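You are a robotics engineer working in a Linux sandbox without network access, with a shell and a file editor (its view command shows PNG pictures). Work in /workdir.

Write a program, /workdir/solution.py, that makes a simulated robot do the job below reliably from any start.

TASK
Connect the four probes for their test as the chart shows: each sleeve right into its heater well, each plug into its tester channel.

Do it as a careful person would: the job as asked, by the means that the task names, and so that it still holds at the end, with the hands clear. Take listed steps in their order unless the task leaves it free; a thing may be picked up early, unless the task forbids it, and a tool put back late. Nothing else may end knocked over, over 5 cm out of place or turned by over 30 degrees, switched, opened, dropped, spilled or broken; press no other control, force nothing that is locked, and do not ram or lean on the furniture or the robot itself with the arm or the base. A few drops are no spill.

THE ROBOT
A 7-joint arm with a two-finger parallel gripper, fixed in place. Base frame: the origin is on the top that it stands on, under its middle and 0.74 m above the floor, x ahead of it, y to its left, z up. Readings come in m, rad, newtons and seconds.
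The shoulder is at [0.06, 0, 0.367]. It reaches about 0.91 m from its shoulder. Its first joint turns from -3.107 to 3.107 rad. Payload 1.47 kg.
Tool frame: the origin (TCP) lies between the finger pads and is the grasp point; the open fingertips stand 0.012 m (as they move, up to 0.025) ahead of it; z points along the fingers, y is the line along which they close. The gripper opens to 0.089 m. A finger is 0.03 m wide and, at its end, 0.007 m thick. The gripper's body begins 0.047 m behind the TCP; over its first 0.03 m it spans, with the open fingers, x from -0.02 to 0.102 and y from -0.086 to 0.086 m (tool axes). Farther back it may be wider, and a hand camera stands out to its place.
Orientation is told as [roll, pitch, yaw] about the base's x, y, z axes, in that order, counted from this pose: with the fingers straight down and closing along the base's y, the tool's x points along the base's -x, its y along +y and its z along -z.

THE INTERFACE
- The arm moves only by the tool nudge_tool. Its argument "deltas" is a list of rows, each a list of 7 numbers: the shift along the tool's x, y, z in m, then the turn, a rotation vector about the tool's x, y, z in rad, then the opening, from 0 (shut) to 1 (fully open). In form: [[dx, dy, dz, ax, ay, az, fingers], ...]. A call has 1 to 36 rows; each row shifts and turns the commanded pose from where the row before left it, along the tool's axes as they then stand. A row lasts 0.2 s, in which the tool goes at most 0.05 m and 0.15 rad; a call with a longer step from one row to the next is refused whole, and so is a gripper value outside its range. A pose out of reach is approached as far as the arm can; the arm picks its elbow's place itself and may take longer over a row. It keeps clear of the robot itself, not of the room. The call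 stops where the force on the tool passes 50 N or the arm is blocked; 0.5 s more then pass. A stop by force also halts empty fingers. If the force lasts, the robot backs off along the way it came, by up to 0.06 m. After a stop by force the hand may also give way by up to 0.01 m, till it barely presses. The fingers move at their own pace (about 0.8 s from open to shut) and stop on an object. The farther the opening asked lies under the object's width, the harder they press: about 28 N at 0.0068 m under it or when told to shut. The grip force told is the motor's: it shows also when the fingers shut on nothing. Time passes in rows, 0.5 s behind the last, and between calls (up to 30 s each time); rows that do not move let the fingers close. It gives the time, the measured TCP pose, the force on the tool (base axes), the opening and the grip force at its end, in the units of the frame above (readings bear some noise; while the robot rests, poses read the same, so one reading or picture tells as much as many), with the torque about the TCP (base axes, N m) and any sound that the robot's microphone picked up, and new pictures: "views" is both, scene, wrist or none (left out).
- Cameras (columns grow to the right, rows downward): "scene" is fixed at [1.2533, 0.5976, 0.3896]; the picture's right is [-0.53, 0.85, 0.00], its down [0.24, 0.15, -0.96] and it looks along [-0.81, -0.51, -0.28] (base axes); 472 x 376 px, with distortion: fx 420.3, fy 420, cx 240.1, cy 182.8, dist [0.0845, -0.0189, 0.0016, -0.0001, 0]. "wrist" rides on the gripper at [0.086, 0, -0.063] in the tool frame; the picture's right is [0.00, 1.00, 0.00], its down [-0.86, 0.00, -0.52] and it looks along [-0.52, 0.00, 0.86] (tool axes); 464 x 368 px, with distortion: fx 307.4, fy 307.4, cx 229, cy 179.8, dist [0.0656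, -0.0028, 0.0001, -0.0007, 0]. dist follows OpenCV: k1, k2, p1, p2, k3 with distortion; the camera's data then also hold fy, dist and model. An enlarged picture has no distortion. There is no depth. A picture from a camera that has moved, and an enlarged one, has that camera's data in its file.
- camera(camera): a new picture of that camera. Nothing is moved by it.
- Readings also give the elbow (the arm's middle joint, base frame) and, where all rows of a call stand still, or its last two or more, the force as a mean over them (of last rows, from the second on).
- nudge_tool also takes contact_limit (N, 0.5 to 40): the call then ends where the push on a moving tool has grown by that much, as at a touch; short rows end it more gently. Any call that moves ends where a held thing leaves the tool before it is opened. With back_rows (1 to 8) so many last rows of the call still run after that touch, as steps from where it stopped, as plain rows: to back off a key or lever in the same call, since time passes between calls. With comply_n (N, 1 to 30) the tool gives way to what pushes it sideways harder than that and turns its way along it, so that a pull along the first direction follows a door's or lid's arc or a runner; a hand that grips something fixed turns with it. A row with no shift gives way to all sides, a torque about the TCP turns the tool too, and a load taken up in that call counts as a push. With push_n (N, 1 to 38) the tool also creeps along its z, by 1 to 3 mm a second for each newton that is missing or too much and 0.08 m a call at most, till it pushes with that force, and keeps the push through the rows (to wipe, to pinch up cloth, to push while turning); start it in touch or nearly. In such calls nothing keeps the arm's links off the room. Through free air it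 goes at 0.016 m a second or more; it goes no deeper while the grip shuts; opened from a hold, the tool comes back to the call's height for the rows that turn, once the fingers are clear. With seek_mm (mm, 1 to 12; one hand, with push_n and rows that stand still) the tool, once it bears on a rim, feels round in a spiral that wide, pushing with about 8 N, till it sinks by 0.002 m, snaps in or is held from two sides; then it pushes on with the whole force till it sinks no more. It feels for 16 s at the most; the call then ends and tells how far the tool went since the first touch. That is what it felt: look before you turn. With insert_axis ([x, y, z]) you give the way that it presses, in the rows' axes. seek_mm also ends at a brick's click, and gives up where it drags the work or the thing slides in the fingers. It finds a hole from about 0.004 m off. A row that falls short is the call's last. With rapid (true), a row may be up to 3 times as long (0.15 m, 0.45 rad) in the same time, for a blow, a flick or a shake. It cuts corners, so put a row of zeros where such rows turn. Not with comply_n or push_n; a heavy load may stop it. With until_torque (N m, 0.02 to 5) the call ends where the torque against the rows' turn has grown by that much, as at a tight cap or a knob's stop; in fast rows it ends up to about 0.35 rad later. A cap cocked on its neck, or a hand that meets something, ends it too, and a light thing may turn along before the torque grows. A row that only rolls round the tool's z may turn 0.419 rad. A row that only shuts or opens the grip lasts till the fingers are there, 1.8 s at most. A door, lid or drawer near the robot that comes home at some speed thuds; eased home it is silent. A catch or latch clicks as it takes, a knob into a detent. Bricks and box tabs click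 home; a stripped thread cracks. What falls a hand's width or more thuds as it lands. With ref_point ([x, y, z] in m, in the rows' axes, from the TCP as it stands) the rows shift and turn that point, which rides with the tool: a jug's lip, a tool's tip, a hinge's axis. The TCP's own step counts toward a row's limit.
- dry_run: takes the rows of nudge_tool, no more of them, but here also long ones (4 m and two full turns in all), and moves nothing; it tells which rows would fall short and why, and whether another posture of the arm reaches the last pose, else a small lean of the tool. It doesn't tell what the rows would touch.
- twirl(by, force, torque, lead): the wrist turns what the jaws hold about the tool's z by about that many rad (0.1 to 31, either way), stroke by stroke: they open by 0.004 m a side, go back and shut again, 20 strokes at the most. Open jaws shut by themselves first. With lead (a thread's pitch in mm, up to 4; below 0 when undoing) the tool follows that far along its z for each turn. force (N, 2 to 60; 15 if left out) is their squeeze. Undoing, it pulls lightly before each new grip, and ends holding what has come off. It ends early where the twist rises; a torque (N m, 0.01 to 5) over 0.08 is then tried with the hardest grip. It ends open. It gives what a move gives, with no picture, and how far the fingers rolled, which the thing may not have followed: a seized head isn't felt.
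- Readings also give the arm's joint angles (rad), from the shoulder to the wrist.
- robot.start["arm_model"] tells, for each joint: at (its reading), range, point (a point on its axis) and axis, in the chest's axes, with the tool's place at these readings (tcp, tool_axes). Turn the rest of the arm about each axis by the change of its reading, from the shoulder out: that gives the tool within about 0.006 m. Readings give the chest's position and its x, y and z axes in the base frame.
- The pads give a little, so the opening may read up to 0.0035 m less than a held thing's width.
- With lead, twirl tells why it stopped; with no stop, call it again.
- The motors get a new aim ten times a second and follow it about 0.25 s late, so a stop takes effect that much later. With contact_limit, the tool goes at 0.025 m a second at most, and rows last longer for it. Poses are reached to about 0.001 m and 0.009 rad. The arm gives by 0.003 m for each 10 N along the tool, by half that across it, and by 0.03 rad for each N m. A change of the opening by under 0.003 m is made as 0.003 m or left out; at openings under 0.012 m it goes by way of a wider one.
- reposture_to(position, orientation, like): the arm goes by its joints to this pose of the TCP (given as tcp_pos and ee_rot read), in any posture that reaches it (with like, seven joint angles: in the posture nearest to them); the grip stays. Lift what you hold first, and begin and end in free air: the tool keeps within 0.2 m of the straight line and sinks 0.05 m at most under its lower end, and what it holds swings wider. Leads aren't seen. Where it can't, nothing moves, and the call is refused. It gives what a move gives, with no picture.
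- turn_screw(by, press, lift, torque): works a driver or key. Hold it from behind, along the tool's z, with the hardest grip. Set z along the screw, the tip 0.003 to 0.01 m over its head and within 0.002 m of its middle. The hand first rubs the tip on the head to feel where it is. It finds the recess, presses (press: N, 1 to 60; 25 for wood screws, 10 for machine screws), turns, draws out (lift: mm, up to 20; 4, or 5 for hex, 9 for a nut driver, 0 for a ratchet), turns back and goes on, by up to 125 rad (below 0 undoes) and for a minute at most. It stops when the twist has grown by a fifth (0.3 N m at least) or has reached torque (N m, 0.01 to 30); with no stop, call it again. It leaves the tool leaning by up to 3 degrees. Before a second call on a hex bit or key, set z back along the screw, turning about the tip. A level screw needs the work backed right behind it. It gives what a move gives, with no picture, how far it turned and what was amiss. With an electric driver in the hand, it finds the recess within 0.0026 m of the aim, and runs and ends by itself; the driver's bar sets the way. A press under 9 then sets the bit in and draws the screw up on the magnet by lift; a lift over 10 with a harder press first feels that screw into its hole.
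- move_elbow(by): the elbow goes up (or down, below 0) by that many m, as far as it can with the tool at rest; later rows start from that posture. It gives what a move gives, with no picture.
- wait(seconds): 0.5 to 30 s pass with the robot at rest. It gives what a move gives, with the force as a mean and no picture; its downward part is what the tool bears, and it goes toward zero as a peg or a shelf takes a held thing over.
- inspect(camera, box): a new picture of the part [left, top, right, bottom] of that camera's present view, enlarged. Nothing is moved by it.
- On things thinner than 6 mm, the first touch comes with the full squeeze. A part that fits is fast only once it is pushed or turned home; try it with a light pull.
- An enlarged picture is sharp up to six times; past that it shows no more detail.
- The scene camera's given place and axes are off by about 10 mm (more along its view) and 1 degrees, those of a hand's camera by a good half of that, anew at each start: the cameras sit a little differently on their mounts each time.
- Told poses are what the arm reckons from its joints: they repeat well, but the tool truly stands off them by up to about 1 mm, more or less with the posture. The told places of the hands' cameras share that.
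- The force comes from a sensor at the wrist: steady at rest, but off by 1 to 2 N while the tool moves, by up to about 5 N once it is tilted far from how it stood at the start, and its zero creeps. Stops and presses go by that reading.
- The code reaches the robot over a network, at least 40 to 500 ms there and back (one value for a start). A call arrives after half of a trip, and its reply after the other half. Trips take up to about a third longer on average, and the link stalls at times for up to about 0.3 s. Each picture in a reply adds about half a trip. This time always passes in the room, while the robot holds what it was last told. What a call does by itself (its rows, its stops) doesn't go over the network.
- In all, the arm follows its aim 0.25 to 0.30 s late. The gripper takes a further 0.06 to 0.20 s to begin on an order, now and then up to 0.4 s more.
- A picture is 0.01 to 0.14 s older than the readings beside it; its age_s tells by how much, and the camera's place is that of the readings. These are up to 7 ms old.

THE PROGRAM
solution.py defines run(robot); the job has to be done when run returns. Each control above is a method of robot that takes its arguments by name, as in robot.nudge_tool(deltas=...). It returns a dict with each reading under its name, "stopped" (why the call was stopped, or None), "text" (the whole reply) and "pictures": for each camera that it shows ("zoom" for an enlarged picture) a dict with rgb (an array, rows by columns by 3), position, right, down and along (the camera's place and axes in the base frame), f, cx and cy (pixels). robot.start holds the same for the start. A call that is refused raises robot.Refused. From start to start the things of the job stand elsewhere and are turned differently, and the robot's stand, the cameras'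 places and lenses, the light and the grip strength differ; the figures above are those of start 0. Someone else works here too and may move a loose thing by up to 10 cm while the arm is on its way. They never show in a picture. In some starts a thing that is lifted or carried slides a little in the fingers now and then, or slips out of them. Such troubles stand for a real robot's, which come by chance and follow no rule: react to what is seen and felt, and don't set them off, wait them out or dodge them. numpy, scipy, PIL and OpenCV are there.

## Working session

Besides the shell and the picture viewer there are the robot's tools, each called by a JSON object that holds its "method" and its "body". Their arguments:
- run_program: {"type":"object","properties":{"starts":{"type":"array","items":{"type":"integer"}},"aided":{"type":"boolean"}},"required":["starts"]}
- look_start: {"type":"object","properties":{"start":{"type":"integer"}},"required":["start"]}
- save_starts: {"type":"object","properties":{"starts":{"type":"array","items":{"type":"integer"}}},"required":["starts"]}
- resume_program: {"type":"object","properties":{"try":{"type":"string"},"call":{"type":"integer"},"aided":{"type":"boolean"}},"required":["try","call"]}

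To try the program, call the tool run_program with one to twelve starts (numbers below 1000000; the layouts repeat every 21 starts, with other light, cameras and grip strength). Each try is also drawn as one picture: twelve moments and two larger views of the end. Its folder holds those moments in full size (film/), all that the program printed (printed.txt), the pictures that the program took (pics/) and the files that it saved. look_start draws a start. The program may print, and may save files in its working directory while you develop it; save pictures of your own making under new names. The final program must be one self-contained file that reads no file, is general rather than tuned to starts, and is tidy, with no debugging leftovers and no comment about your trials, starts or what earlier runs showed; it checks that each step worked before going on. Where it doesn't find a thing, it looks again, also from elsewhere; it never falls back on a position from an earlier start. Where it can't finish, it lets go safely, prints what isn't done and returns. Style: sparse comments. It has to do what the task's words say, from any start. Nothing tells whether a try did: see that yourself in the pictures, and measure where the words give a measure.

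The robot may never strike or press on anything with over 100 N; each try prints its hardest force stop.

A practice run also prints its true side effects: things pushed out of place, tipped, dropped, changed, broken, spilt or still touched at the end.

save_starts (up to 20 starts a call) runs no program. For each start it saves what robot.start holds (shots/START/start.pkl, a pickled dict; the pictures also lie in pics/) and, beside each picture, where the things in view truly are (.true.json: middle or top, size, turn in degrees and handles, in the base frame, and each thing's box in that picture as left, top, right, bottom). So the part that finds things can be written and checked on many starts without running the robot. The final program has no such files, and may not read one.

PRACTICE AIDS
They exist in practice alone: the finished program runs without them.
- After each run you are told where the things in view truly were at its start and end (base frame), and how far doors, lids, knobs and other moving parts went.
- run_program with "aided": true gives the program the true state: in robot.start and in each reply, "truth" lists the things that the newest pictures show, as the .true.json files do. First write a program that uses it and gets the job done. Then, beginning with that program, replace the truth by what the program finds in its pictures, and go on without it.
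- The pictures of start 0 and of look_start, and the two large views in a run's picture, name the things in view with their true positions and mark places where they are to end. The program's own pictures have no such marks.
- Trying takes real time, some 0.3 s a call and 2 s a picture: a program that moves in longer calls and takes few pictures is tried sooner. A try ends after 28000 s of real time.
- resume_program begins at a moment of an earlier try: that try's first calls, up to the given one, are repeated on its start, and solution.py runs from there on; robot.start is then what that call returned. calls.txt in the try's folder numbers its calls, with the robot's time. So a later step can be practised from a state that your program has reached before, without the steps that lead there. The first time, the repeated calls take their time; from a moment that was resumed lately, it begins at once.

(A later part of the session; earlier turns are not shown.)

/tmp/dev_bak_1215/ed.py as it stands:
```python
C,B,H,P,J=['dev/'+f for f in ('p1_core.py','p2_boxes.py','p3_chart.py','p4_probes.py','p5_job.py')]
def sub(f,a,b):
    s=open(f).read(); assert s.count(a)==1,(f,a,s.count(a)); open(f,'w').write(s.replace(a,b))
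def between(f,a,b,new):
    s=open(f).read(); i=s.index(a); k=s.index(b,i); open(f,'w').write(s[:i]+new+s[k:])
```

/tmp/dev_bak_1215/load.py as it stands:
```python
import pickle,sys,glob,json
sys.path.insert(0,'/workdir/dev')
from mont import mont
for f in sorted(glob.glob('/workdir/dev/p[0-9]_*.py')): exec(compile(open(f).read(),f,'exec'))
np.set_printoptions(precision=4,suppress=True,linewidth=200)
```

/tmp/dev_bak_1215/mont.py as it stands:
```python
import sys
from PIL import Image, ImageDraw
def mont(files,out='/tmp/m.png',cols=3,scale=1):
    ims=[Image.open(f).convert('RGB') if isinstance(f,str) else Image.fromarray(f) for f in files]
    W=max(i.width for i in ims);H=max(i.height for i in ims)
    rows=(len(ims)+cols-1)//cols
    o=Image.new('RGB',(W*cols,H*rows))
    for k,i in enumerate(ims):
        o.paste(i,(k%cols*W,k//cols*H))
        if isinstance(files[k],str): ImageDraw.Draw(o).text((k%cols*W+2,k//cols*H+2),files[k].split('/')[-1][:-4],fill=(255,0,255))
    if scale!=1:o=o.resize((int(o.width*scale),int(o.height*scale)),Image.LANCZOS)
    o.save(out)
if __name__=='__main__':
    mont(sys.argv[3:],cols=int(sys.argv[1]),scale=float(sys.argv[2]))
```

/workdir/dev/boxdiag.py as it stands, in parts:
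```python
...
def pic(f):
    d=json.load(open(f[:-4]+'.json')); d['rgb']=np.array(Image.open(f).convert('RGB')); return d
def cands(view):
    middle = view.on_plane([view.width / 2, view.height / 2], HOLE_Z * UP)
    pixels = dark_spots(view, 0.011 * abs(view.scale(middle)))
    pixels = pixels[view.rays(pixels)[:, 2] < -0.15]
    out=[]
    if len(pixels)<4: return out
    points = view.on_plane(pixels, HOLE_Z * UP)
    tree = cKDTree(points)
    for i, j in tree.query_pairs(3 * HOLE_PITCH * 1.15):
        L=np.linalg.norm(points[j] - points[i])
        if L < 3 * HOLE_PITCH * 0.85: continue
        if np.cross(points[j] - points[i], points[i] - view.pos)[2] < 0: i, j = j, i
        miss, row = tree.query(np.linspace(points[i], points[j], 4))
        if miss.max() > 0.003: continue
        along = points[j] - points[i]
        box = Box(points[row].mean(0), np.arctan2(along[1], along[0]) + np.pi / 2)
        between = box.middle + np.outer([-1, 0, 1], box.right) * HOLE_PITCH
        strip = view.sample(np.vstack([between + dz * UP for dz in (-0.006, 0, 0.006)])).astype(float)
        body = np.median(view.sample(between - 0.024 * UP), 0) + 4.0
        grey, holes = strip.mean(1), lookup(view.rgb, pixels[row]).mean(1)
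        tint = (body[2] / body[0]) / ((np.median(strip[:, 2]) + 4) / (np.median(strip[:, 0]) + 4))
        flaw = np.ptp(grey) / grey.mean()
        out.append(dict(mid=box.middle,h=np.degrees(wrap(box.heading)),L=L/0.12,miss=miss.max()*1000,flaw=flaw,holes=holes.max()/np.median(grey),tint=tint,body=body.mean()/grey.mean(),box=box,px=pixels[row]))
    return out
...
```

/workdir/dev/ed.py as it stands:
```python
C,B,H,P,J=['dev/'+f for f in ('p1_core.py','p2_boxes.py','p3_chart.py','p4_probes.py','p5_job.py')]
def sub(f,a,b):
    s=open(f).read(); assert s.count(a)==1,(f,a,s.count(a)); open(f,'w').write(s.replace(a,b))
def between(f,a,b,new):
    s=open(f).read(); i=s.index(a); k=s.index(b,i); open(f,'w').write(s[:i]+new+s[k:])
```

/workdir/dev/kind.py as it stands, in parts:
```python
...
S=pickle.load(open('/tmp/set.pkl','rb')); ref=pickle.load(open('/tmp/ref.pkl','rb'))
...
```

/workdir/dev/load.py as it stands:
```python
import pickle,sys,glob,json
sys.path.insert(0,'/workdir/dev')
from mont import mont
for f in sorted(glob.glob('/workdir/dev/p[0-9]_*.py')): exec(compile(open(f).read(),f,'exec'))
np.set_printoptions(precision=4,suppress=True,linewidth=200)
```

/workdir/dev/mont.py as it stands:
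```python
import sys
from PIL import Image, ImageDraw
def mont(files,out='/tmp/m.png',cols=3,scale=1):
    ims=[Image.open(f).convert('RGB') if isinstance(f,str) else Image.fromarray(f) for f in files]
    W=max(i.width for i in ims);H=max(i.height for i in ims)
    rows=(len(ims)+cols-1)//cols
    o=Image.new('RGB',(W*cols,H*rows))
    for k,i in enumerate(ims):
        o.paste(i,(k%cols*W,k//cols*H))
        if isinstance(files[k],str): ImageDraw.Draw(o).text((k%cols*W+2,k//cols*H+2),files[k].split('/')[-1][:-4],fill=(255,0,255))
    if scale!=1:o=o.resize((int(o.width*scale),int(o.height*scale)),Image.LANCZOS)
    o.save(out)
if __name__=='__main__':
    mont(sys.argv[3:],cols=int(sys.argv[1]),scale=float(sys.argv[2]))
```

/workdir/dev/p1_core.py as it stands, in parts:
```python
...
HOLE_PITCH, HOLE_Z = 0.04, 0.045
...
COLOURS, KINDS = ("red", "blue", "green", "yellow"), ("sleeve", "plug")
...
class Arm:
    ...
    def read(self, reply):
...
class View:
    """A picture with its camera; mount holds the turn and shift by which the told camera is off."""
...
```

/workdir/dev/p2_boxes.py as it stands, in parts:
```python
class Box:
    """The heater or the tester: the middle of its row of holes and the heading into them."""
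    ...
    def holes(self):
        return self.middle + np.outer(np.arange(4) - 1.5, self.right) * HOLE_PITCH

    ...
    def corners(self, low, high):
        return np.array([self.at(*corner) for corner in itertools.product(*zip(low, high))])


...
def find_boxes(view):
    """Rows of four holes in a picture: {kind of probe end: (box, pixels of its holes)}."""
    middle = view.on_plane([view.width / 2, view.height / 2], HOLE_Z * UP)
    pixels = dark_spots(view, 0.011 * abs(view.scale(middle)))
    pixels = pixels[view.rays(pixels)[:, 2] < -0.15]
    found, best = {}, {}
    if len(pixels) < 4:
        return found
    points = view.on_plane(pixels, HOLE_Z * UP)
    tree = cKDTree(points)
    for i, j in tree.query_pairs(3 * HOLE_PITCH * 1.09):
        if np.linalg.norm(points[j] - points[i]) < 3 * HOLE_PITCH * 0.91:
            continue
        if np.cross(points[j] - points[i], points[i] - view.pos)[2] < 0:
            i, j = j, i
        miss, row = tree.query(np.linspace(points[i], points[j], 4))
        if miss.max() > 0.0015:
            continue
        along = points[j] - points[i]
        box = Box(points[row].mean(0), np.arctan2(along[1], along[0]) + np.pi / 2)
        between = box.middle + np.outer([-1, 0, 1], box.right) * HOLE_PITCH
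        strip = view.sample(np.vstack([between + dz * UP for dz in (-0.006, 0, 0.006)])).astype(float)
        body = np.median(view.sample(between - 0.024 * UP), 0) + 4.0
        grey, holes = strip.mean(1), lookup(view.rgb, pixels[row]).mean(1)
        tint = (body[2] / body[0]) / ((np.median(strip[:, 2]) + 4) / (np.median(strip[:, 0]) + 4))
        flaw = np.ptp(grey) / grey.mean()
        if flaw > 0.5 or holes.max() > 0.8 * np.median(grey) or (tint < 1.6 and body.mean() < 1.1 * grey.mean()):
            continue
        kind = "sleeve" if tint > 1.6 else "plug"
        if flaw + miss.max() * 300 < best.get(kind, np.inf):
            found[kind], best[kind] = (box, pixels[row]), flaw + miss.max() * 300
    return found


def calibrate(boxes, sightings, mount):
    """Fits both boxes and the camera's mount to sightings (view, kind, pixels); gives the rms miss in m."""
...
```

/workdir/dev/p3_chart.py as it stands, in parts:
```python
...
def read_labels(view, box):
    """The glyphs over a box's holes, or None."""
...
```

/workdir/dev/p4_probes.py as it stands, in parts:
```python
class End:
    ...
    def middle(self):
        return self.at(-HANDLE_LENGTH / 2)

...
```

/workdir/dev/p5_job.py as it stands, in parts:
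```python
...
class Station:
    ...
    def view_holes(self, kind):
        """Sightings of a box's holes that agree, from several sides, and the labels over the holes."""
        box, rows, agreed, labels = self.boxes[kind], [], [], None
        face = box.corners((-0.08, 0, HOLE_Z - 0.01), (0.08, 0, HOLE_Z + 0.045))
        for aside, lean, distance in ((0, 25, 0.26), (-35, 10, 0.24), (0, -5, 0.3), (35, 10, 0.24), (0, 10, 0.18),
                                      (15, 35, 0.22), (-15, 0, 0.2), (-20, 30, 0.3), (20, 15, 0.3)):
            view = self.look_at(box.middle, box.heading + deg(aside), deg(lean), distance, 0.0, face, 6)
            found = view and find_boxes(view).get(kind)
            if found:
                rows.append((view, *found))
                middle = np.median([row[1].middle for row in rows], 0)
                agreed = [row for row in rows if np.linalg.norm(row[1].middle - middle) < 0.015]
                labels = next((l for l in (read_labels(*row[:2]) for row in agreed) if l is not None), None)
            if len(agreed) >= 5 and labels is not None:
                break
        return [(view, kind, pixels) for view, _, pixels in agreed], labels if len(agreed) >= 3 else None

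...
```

```bash
cd /workdir && python3 - <<'EOF'
import pickle,numpy as np,sys
lay,R=pickle.load(open('/tmp/boxstat.pkl','rb'))
def ok(c,miss=1.5):
    if not 0.78<c['L']<1.25 or c['miss']>miss or c['flaw']>0.5 or c['holes']>0.8: return None
    if c['tint']>1.3 and c['body']<0.85: return 'sleeve'
    if c['tint']<1.3 and c['body']>1.05: return 'plug'
for c in R:
    if ok(c)!=c['kind'] and not (c['n']==70026 and c['body']<0.1): print(c['f'][5:],c['kind'],ok(c),np.round(c['mid'],3),*[f"{k} {c[k]:.2f}" for k in ('h','L','miss','flaw','holes','tint','body')])
import collections
D=collections.defaultdict(list)
for c in R:
    if c['kind']: D[c['n']].append(c['L'])
print(np.round(sorted(np.median(v) for v in D.values()),3))
print(sorted((round(c['tint'],2),c['n']) for c in R if c['kind']=='sleeve' and c['body']>0.2)[:30])
EOF
python3 - <<'EOF'
import pickle,glob,numpy as np,os
exec(open('/workdir/dev/load.py').read())
M=[]
for run in sorted(glob.glob('/workdir/runs/0*_start*')):
    if os.path.exists(run+'/log.pkl') and int(run.split('/')[-1][:3])>=17:
        try:
            L=pickle.load(open(run+'/log.pkl','rb'))
            m=[l['mount'] for l in L if 'mount' in l][-1]; M.append((run.split('start')[1],m))
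        except Exception as e: pass
M=dict(M); A=np.array(list(M.values())); print(len(A)); print(A.std(0),np.abs(A).max(0))
EOF
```

```text
022_start1/pics/046_wrist.png plug None [0.449 0.104 0.045] h -90.09 L 1.00 miss 0.14 flaw 0.04 holes 0.30 tint 1.09 body 0.06
022_start1/pics/046_wrist.png sleeve None [0.669 0.104 0.045] h -90.11 L 1.00 miss 0.10 flaw 0.05 holes 0.26 tint 1.10 body 0.06
022_start11/pics/048_wrist.png plug None [ 0.407 -0.05   0.045] h -90.39 L 1.01 miss 0.10 flaw 0.06 holes 0.37 tint 1.04 body 0.06
022_start4/pics/047_wrist.png plug None [0.454 0.055 0.045] h -89.91 L 1.02 miss 0.22 flaw 0.06 holes 0.43 tint 1.00 body 0.06
022_start4/pics/047_wrist.png sleeve None [0.677 0.056 0.045] h -89.93 L 1.01 miss 0.11 flaw 0.08 holes 0.30 tint 1.00 body 0.05
022_start9/pics/046_wrist.png sleeve None [0.617 0.006 0.045] h -90.23 L 1.00 miss 0.10 flaw 0.03 holes 0.27 tint 1.08 body 0.04
022_start9/pics/046_wrist.png plug None [0.397 0.007 0.045] h -90.24 L 1.00 miss 0.11 flaw 0.06 holes 0.44 tint 1.06 body 0.05
029_start217/pics/041_zoom.png None plug [0.388 0.009 0.045] h -90.40 L 0.95 miss 1.49 flaw 0.09 holes 0.39 tint 0.96 body 1.25
029_start217/pics/049_wrist.png sleeve None [0.568 0.005 0.045] h -89.79 L 0.98 miss 0.21 flaw 0.06 holes 0.38 tint 1.08 body 0.04
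029_start217/pics/049_wrist.png plug None [0.351 0.005 0.045] h -89.84 L 0.99 miss 0.13 flaw 0.06 holes 0.33 tint 1.07 body 0.04
031_start12/pics/084_wrist.png None plug [0.396 0.16  0.045] h -90.71 L 1.01 miss 1.32 flaw 0.15 holes 0.69 tint 0.96 body 1.21
032_start230/pics/048_wrist.png plug None [0.401 0.106 0.045] h -89.99 L 1.02 miss 0.23 flaw 0.10 holes 0.46 tint 1.04 body 0.04
033_start253/pics/005_wrist.png plug None [0.445 0.084 0.045] h -90.54 L 1.09 miss 0.55 flaw 0.06 holes 0.87 tint 1.04 body 0.78
033_start257/pics/048_wrist.png plug None [ 0.454 -0.039  0.045] h -89.79 L 1.01 miss 0.12 flaw 0.11 holes 0.31 tint 0.97 body 0.07
033_start260/pics/047_wrist.png sleeve None [0.573 0.106 0.045] h -89.86 L 1.00 miss 0.23 flaw 0.04 holes 0.27 tint 1.05 body 0.04
033_start260/pics/047_wrist.png plug None [0.354 0.106 0.045] h -89.88 L 0.99 miss 0.23 flaw 0.11 holes 0.42 tint 1.02 body 0.05
033_start262/pics/005_wrist.png plug None [0.431 0.036 0.045] h -90.29 L 1.12 miss 0.57 flaw 0.05 holes 0.79 tint 1.02 body 0.80
034_start5011/pics/047_wrist.png plug None [0.407 0.01  0.045] h -90.28 L 1.00 miss 0.33 flaw 0.10 holes 0.23 tint 0.99 body 0.06
034_start5011/pics/047_wrist.png sleeve None [0.628 0.008 0.045] h -90.18 L 1.01 miss 0.16 flaw 0.10 holes 0.31 tint 1.01 body 0.05
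034_start5014/pics/043_zoom.png None plug [0.392 0.063 0.045] h -89.08 L 1.00 miss 1.30 flaw 0.09 holes 0.34 tint 0.95 body 1.23
034_start5015/pics/051_wrist.png plug None [ 0.497 -0.043  0.045] h -89.44 L 1.01 miss 0.22 flaw 0.10 holes 0.36 tint 1.07 body 0.06
034_start5017/pics/046_wrist.png plug None [0.453 0.002 0.045] h -89.40 L 1.00 miss 0.11 flaw 0.07 holes 0.61 tint 1.11 body 0.06
034_start5017/pics/046_wrist.png sleeve None [0.673 0.004 0.045] h -89.34 L 1.00 miss 0.10 flaw 0.05 holes 0.31 tint 1.14 body 0.05
034_start5018/pics/048_wrist.png plug None [0.403 0.104 0.045] h -89.53 L 0.99 miss 0.20 flaw 0.09 holes 0.39 tint 1.04 body 0.05
034_start5018/pics/048_wrist.png sleeve None [0.621 0.105 0.045] h -89.49 L 0.99 miss 0.14 flaw 0.05 holes 0.27 tint 1.05 body 0.05
035_start70018/pics/006_wrist.png None plug [0.455 0.07  0.045] h -90.94 L 0.99 miss 0.61 flaw 0.14 holes 0.52 tint 0.95 body 1.26
035_start70019/pics/008_wrist.png None plug [ 0.453 -0.021  0.045] h -90.93 L 0.94 miss 0.79 flaw 0.06 holes 0.46 tint 0.95 body 1.23
035_start70024/pics/046_wrist.png sleeve None [0.668 0.051 0.045] h -89.23 L 0.99 miss 0.21 flaw 0.08 holes 0.29 tint 1.06 body 0.05
035_start70024/pics/046_wrist.png plug None [0.449 0.048 0.045] h -89.19 L 1.00 miss 0.14 flaw 0.08 holes 0.41 tint 1.04 body 0.05
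036_start70026/pics/200_wrist.png sleeve None [0.622 0.152 0.045] h -89.91 L 0.94 miss 0.12 flaw 0.24 holes 0.62 tint 1.28 body 0.66
036_start70026/pics/210_wrist.png None plug [0.409 0.155 0.045] h -90.05 L 0.93 miss 0.65 flaw 0.09 holes 0.44 tint 0.94 body 1.23
036_start70027/pics/008_wrist.png None plug [ 0.393 -0.006  0.045] h -88.09 L 1.02 miss 0.70 flaw 0.10 holes 0.56 tint 0.97 body 1.26
036_start70029/pics/048_wrist.png plug None [0.438 0.108 0.045] h -89.62 L 1.01 miss 0.32 flaw 0.13 holes 0.53 tint 1.07 body 0.06
036_start70033/pics/005_wrist.png None plug [ 0.442 -0.004  0.045] h -88.52 L 1.02 miss 0.80 flaw 0.11 holes 0.65 tint 0.94 body 1.28
[0.908 0.926 0.934 0.954 0.954 0.957 0.957 0.958 0.962 0.963 0.963 0.965
 0.966 0.967 0.971 0.973 0.974 0.974 0.975 0.977 0.982 0.985 0.985 0.986
 0.987 0.99  0.992 0.992 0.993 0.993 0.994 0.994 0.995 0.997 0.997 0.999
 0.999 0.999 1.    1.    1.001 1.002 1.004 1.004 1.005 1.006 1.006 1.007
 1.007 1.008 1.009 1.009 1.011 1.013 1.014 1.014 1.015 1.016 1.02  1.02
 1.023 1.023 1.025 1.025 1.025 1.026 1.027 1.028 1.028 1.03  1.031 1.031
 1.035 1.039 1.039 1.047 1.048 1.049 1.058 1.062]
[(np.float64(1.28), 70026), (np.float64(1.41), 70026), (np.float64(1.43), 70026), (np.float64(1.43), 70026), (np.float64(1.44), 70026), (np.float64(1.45), 70026), (np.float64(1.47), 5), (np.float64(1.47), 16), (np.float64(1.47), 70026), (np.float64(1.48), 210), (np.float64(1.48), 70018), (np.float64(1.49), 70026), (np.float64(1.5), 5), (np.float64(1.5), 216), (np.float64(1.5), 70018), (np.float64(1.5), 70027), (np.float64(1.51), 5), (np.float64(1.51), 32), (np.float64(1.52), 13), (np.float64(1.52), 252), (np.float64(1.52), 254), (np.float64(1.53), 12), (np.float64(1.53), 215), (np.float64(1.53), 219), (np.float64(1.53), 254), (np.float64(1.54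), 215), (np.float64(1.54), 252), (np.float64(1.54), 70021), (np.float64(1.54), 70026), (np.float64(1.55), 5)]
72
[0.0057 0.006  0.0051 0.0036 0.0036 0.0069] [0.0183 0.0152 0.0146 0.0101 0.0082 0.0151]
```

```bash
cd /workdir && python3 - <<'EOF'
exec(open('dev/ed.py').read())
sub(B,'''    for i, j in tree.query_pairs(3 * HOLE_PITCH * 1.09):
        if np.linalg.norm(points[j] - points[i]) < 3 * HOLE_PITCH * 0.91:
            continue
''','''    for i, j in tree.query_pairs(3 * HOLE_PITCH * 1.25):
        stretch = np.linalg.norm(points[j] - points[i]) / (3 * HOLE_PITCH)
        if stretch < 0.78:
            continue
''')
sub(B,'''        along = points[j] - points[i]
        box = Box(points[row].mean(0), np.arctan2(along[1], along[0]) + np.pi / 2)
''','''        along, sightline = points[j] - points[i], points[row].mean(0) - view.pos
        box = Box(view.pos + sightline / stretch, np.arctan2(along[1], along[0]) + np.pi / 2)
''')
sub(B,'''        if flaw > 0.5 or holes.max() > 0.8 * np.median(grey) or (tint < 1.6 and body.mean() < 1.1 * grey.mean()):
            continue
        kind = "sleeve" if tint > 1.6 else "plug"
''','''        kind, fits = ("sleeve", body.mean() < 0.9 * grey.mean()) if tint > 1.25 else ("plug", body.mean() > grey.mean())
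        if flaw > 0.5 or holes.max() > 0.8 * np.median(grey) or not fits:
            continue
''')
sub(J,'''        face = box.corners((-0.08, 0, HOLE_Z - 0.01), (0.08, 0, HOLE_Z + 0.045))
''','''        face = box.corners((-0.08, 0, box.middle[2] - 0.01), (0.08, 0, box.middle[2] + 0.045))
''')
sub(J,"np.linalg.norm(row[1].middle - middle) < 0.015]","np.linalg.norm(row[1].middle - middle) < 0.022]")
EOF
cat > dev/boxtest.py <<'EOF'
import sys
src=open('/workdir/dev/boxdiag.py').read().split("if __name__")[0]
exec(src)
import os
from multiprocessing import Pool
lay,_=pickle.load(open('/tmp/boxstat.pkl','rb'))
def one(run):
    n=int(run.split('start')[1]); msgs=[]; S=[]; rnd=np.random.default_rng(n)
    mount=np.zeros(6); off=np.r_[rnd.normal(0,0.008,3),rnd.normal(0,0.005,2),rnd.normal(0,0.01)]*EXTRA
    for f in [f for f in sorted(glob.glob(run+'/pics/*.png')) if 'scene' not in f][1:(60 if n==70026 else 13)]:
        v=View(pic(f),off.copy()); v.told_pos,v.told_axes,v.mount=v.pos,v.axes,mount
        for k,(b,px) in find_boxes(v).items():
            d=np.linalg.norm(b.middle-lay[n%21][k][0])
            S.append((v,k,px,b,d,read_labels(v,b) is not None,f))
    res=[]
    for k in KINDS:
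        T=[s for s in S if s[1]==k]
        if not T: return run,'none'
        med=np.median([s[3].middle for s in T],0)
        res.append((len(T),sum(s[5] for s in T),round(max(np.linalg.norm(s[3].middle-med) for s in T)*1000)))
    boxes={k:[s[3] for s in S if s[1]==k][0] for k in KINDS}
    miss=calibrate(boxes,[s[:3] for s in S],mount)
    return run[5:],res,round(miss*1000,2),np.round(mount*1000),[np.round((boxes[k].middle-lay[n%21][k][0])*1000,1) for k in KINDS]
EXTRA=float(sys.argv[1])
runs=[r for r in sorted(glob.glob('runs/03[2-6]*_start*')) if os.path.isdir(r+'/pics')]
with Pool(2) as p:
    for r in p.map(one,runs): print(*r)
EOF
python3 dev/boxtest.py 0
```

```text
032_start222 [(7, 7, 2), (5, 5, 3)] 0.15 [-3. -2. 11. -1.  3.  1.] [array([-0. ,  0. , -0.1]), array([ 0.1,  0. , -0.1])]
032_start223 [(6, 6, 6), (6, 6, 5)] 0.22 [11. 11.  6. -5. -3.  3.] [array([-0. , -0. , -0.4]), array([-0. , -0.1, -0.4])]
032_start224 [(6, 6, 6), (6, 6, 6)] 0.17 [ 12. -12.   1.   1.   1.   8.] [array([ 0. ,  0. , -0.3]), array([ 0. ,  0. , -0.3])]
032_start225 [(6, 6, 4), (6, 6, 4)] 0.19 [1. 3. 2. 1. 4. 4.] [array([-0. ,  0. , -0.7]), array([ 0. ,  0. , -0.7])]
032_start226 [(7, 7, 3), (6, 6, 2)] 0.15 [ 5. -1. -4. -0.  2. -5.] [array([-0.1, -0. , -0.3]), array([ 0. , -0. , -0.3])]
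032_start227 [(6, 6, 9), (6, 6, 9)] 0.15 [  3. -12.   2.  -1.   8.  12.] [array([ 0.1,  0. , -0.1]), array([ 0. ,  0. , -0.1])]
032_start228 [(7, 7, 2), (6, 6, 2)] 0.11 [-2.  7. -7.  3. -0. -3.] [array([ 0.,  0., -0.]), array([-0.,  0., -0.])]
032_start229 [(7, 7, 5), (6, 6, 5)] 0.13 [-0.  6. -5. -2. -5. -3.] [array([-0. , -0.1, -0.1]), array([-0. , -0. , -0.1])]
032_start230 [(6, 6, 4), (6, 6, 4)] 0.13 [-4.  6.  3. -1. -3. 11.] [array([-0. , -0. , -0.1]), array([-0. , -0. , -0.1])]
032_start231 [(6, 6, 4), (6, 6, 4)] 0.14 [ 3. -9.  6.  3.  3. -5.] [array([ 0. , -0. , -0.1]), array([ 0. , -0. , -0.1])]
032_start235 [(7, 7, 9), (6, 6, 8)] 0.1 [ -3.   2.   5. -11.   0.   7.] [array([-0.1, -0.1, -0. ]), array([ 0., -0., -0.])]
032_start236 [(6, 6, 7), (6, 6, 7)] 0.19 [ 3. -4. -6.  4.  3.  9.] [array([ 0. , -0. , -0.1]), array([-0. ,  0. , -0.1])]
033_start252 [(8, 8, 3), (4, 4, 3)] 0.11 [ 4.  6.  3. -3.  1. -4.] [array([-0.9,  0.3, -0.3]), array([-0.9,  0.3, -0.3])]
033_start253 [(6, 6, 3), (6, 6, 3)] 0.15 [11. -1.  4. -3.  3. -4.] [array([-0. , -0. , -0.3]), array([-0. ,  0. , -0.3])]
033_start254 [(8, 8, 2), (5, 5, 2)] 0.14 [ 8. -7. -1. -2.  0. -0.] [array([ 0.2, -0.1, -0.7]), array([ 0.2,  0. , -0.7])]
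033_start255 [(7, 7, 3), (6, 6, 2)] 0.15 [ -7. -13.  15.  -1.   1.   1.] [array([ 0. , -0.1, -0.7]), array([ 0. ,  0.1, -0.7])]
033_start256 [(7, 7, 2), (6, 6, 2)] 0.13 [ 2. -5. -4. -1. -4.  3.] [array([ 0.9,  0.5, -0.3]), array([ 0.8,  0.5, -0.3])]
033_start257 [(6, 6, 4), (6, 6, 4)] 0.19 [ 3.  4.  2. -2. -1.  8.] [array([ 0.8,  1.1, -0.3]), array([ 0.9,  1.1, -0.3])]
033_start258 [(7, 7, 7), (7, 7, 7)] 0.19 [  4.  -8.   1.  -4.  -4. -12.] [array([-0. , -0. , -0.2]), array([-0. , -0. , -0.2])]
033_start259 [(7, 7, 6), (6, 6, 6)] 0.23 [ 7.  4.  0. -4. -7. -4.] [array([-0. , -0.2, -0.3]), array([-0. , -0. , -0.3])]
033_start260 [(6, 6, 2), (6, 5, 2)] 0.12 [-4.  5.  0. -1.  2. -1.] [array([-0. ,  0. , -0.1]), array([ 0. , -0. , -0.1])]
033_start261 [(8, 8, 4), (5, 5, 3)] 0.14 [ 1. -3. -3.  0. -6.  9.] [array([ 0. , -0. , -0.2]), array([ 0.1,  0. , -0.2])]
033_start262 [(6, 6, 9), (6, 6, 9)] 0.15 [23.  4.  6.  9.  0. 13.] [array([ 0.1,  0. , -0.3]), array([ 0.1,  0. , -0.3])]
033_start263 [(7, 7, 6), (5, 4, 7)] 0.14 [ 5.  6. -3. -7.  5. -5.] [array([-0.1,  0.1, -0. ]), array([-0.2,  0.1, -0. ])]
034_start214 [(6, 6, 6), (6, 6, 6)] 0.18 [ 4. 12.  4. -1.  5.  5.] [array([ 0.8, -1.6, -0.3]), array([ 0.7, -1.6, -0.3])]
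034_start215 [(8, 8, 6), (5, 5, 7)] 0.11 [-1. -6.  2.  6.  3.  6.] [array([-0.6,  0.6, -0.1]), array([-0.5,  0.5, -0.1])]
034_start5010 [(7, 7, 4), (5, 4, 4)] 0.14 [ 5. -3.  3.  0. -4.  9.] [array([-1. ,  0.2, -0.5]), array([-0.9, -0.3, -0.5])]
034_start5011 [(6, 6, 4), (6, 6, 4)] 0.13 [ 1.  1.  9. -4. -0.  4.] [array([ 1.6,  2.3, -0. ]), array([ 1.7,  1.7, -0. ])]
034_start5012 [(7, 7, 5), (7, 7, 6)] 0.16 [ -4. -16.   1.  -1.  -2.  -6.] [array([0.3, 0. , 0. ]), array([0.5, 0.4, 0. ])]
034_start5013 [(8, 8, 5), (5, 5, 4)] 0.15 [  6.   2.  11.  -0.   0. -12.] [array([-0.2, -2.6, -1.9]), array([-0.5, -1.7, -1.9])]
034_start5014 [(7, 7, 5), (6, 6, 5)] 0.21 [ 15. -15.   2.  -8.  -0.   5.] [array([ 1.5, -0.3, -0.3]), array([ 1.7,  0. , -0.3])]
034_start5015 [(6, 6, 3), (6, 6, 3)] 0.14 [ 3. -0. -7. -1. -2.  6.] [array([-0.5,  0.2, -0.9]), array([-0.6,  0.5, -0.9])]
034_start5016 [(7, 7, 6), (6, 5, 6)] 0.19 [11. -2. 10. -2. -6. -8.] [array([-0.1,  1.9, -0.3]), array([-0.3,  1.4, -0.3])]
034_start5017 [(6, 6, 4), (6, 6, 3)] 0.16 [ 5. 10. -3. -0. -3. -2.] [array([-0.1, -1.3, -0.9]), array([-0.1, -1.2, -0.9])]
034_start5018 [(6, 6, 3), (6, 6, 3)] 0.14 [ 1.  0. -6. -4.  2. -5.] [array([-0.3,  0. , -0. ]), array([-0.3, -0.2, -0. ])]
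034_start5019 [(6, 6, 7), (6, 6, 5)] 0.17 [ 2. -3.  4.  8. -2.  8.] [array([-0.5,  1.1, -0.5]), array([-0.5,  1.3, -0.5])]
035_start70014 [(7, 7, 9), (5, 5, 7)] 0.19 [10. -1.  5. -7.  2. 11.] [array([-0.4,  0.8, -0.5]), array([-0.4,  0.9, -0.5])]
035_start70015 [(7, 7, 5), (6, 6, 5)] 0.17 [11. -1. -2.  6. -2.  2.] [array([-1.1,  1.4, -0.7]), array([-1.1,  1.1, -0.7])]
035_start70016 [(7, 7, 5), (6, 5, 5)] 0.17 [ 4.  5.  9. -5.  5. -4.] [array([1. , 1.6, 0.2]), array([1.1, 1.3, 0.2])]
035_start70017 [(6, 6, 3), (6, 6, 3)] 0.19 [ 8. -2.  8. -1.  0.  5.] [array([-0.1, -1.3,  0.6]), array([-0.2, -0.3,  0.6])]
035_start70018 [(8, 8, 8), (5, 5, 8)] 0.12 [-7.  2.  8. -2. 10.  9.] [array([ 1.8,  0.2, -0.3]), array([ 1.7,  0.2, -0.3])]
035_start70019 [(8, 8, 5), (5, 5, 5)] 0.12 [ 10.   4.   6.   4.   6. -11.] [array([-1.4,  1.7, -0. ]), array([-1.4,  1.5, -0. ])]
035_start70020 [(6, 6, 5), (6, 6, 5)] 0.18 [10. -4.  4.  5.  2.  2.] [array([ 1.1, -1.5, -0.6]), array([ 1.1, -1.2, -0.6])]
035_start70021 [(7, 7, 2), (6, 6, 2)] 0.15 [-1. -4. -1. -1.  1.  4.] [array([-1. , -0.3, -0.8]), array([-0.9, -0.4, -0.8])]
035_start70022 [(7, 7, 3), (6, 6, 3)] 0.14 [ -5. -12.   3.  -5.   2.   4.] [array([-1.6,  1.2, -0.3]), array([-1.6,  1. , -0.3])]
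035_start70023 [(7, 7, 3), (6, 6, 4)] 0.15 [  3. -15.   3.  -2.  -1.   5.] [array([ 0.8,  0.1, -0.6]), array([ 0.9,  0.3, -0.6])]
035_start70024 [(6, 6, 4), (6, 6, 4)] 0.2 [-2.  6. -8.  2. -1. -7.] [array([-1.3,  0.3, -0.4]), array([-1.4,  0.4, -0.4])]
035_start70025 [(6, 6, 5), (6, 6, 5)] 0.17 [-3. -0.  6. -3.  2. 10.] [array([-0. ,  0.1, -0.5]), array([-0.2, -0.1, -0.5])]
036_start70026 [(53, 53, 9), (7, 7, 8)] 0.17 [ -1.   5.   4.  -2.   5. -20.] [array([-1. , -0.3, -0.8]), array([-0.9, -0.3, -0.8])]
036_start70027 [(8, 8, 5), (5, 5, 7)] 0.17 [-13.  -2. -14.   4.   0.  -3.] [array([ 1. ,  2.5, -0.7]), array([ 1. ,  1.6, -0.7])]
036_start70028 [(6, 6, 3), (6, 6, 3)] 0.14 [-6. -1. -1. -0.  2.  7.] [array([-0.6,  0.2, -0.3]), array([-0.6,  0.6, -0.3])]
036_start70029 [(6, 6, 5), (6, 6, 5)] 0.13 [ 5. -6. -9.  4. -3.  5.] [array([-0.8, -0.9, -0.3]), array([-0.8, -0.5, -0.3])]
036_start70030 [(7, 7, 8), (7, 7, 8)] 0.16 [  4.  -7.   4.  -0.  -5. -15.] [array([ 0.2,  0.2, -0.8]), array([ 0.4,  0.4, -0.8])]
036_start70031 [(6, 6, 7), (6, 6, 7)] 0.17 [ 10. -11.   3.   3.   3.   8.] [array([ 0.7,  1.1, -0.3]), array([ 0.7,  1.6, -0.3])]
036_start70032 [(7, 7, 2), (6, 6, 2)] 0.18 [-2. -3. -0. -4.  1. -1.] [array([-0.7,  1.4, -0.2]), array([-0.8,  0.9, -0.2])]
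036_start70033 [(7, 7, 5), (6, 6, 5)] 0.17 [ -3.   0. -12.   6.  -2.  -2.] [array([-0.3, -2.7, -0.2]), array([-0.2, -2.1, -0.2])]
036_start70034 [(7, 7, 4), (6, 6, 3)] 0.18 [-5. -1.  8.  2. -2.  9.] [array([-0.2,  2. , -0.7]), array([-0.2,  1.9, -0.7])]
036_start70035 [(7, 7, 4), (6, 6, 5)] 0.16 [ -2. -13.  -0.  -4.  -1.   7.] [array([ 0.2,  0.7, -0.6]), array([ 0.3,  0.7, -0.6])]
```

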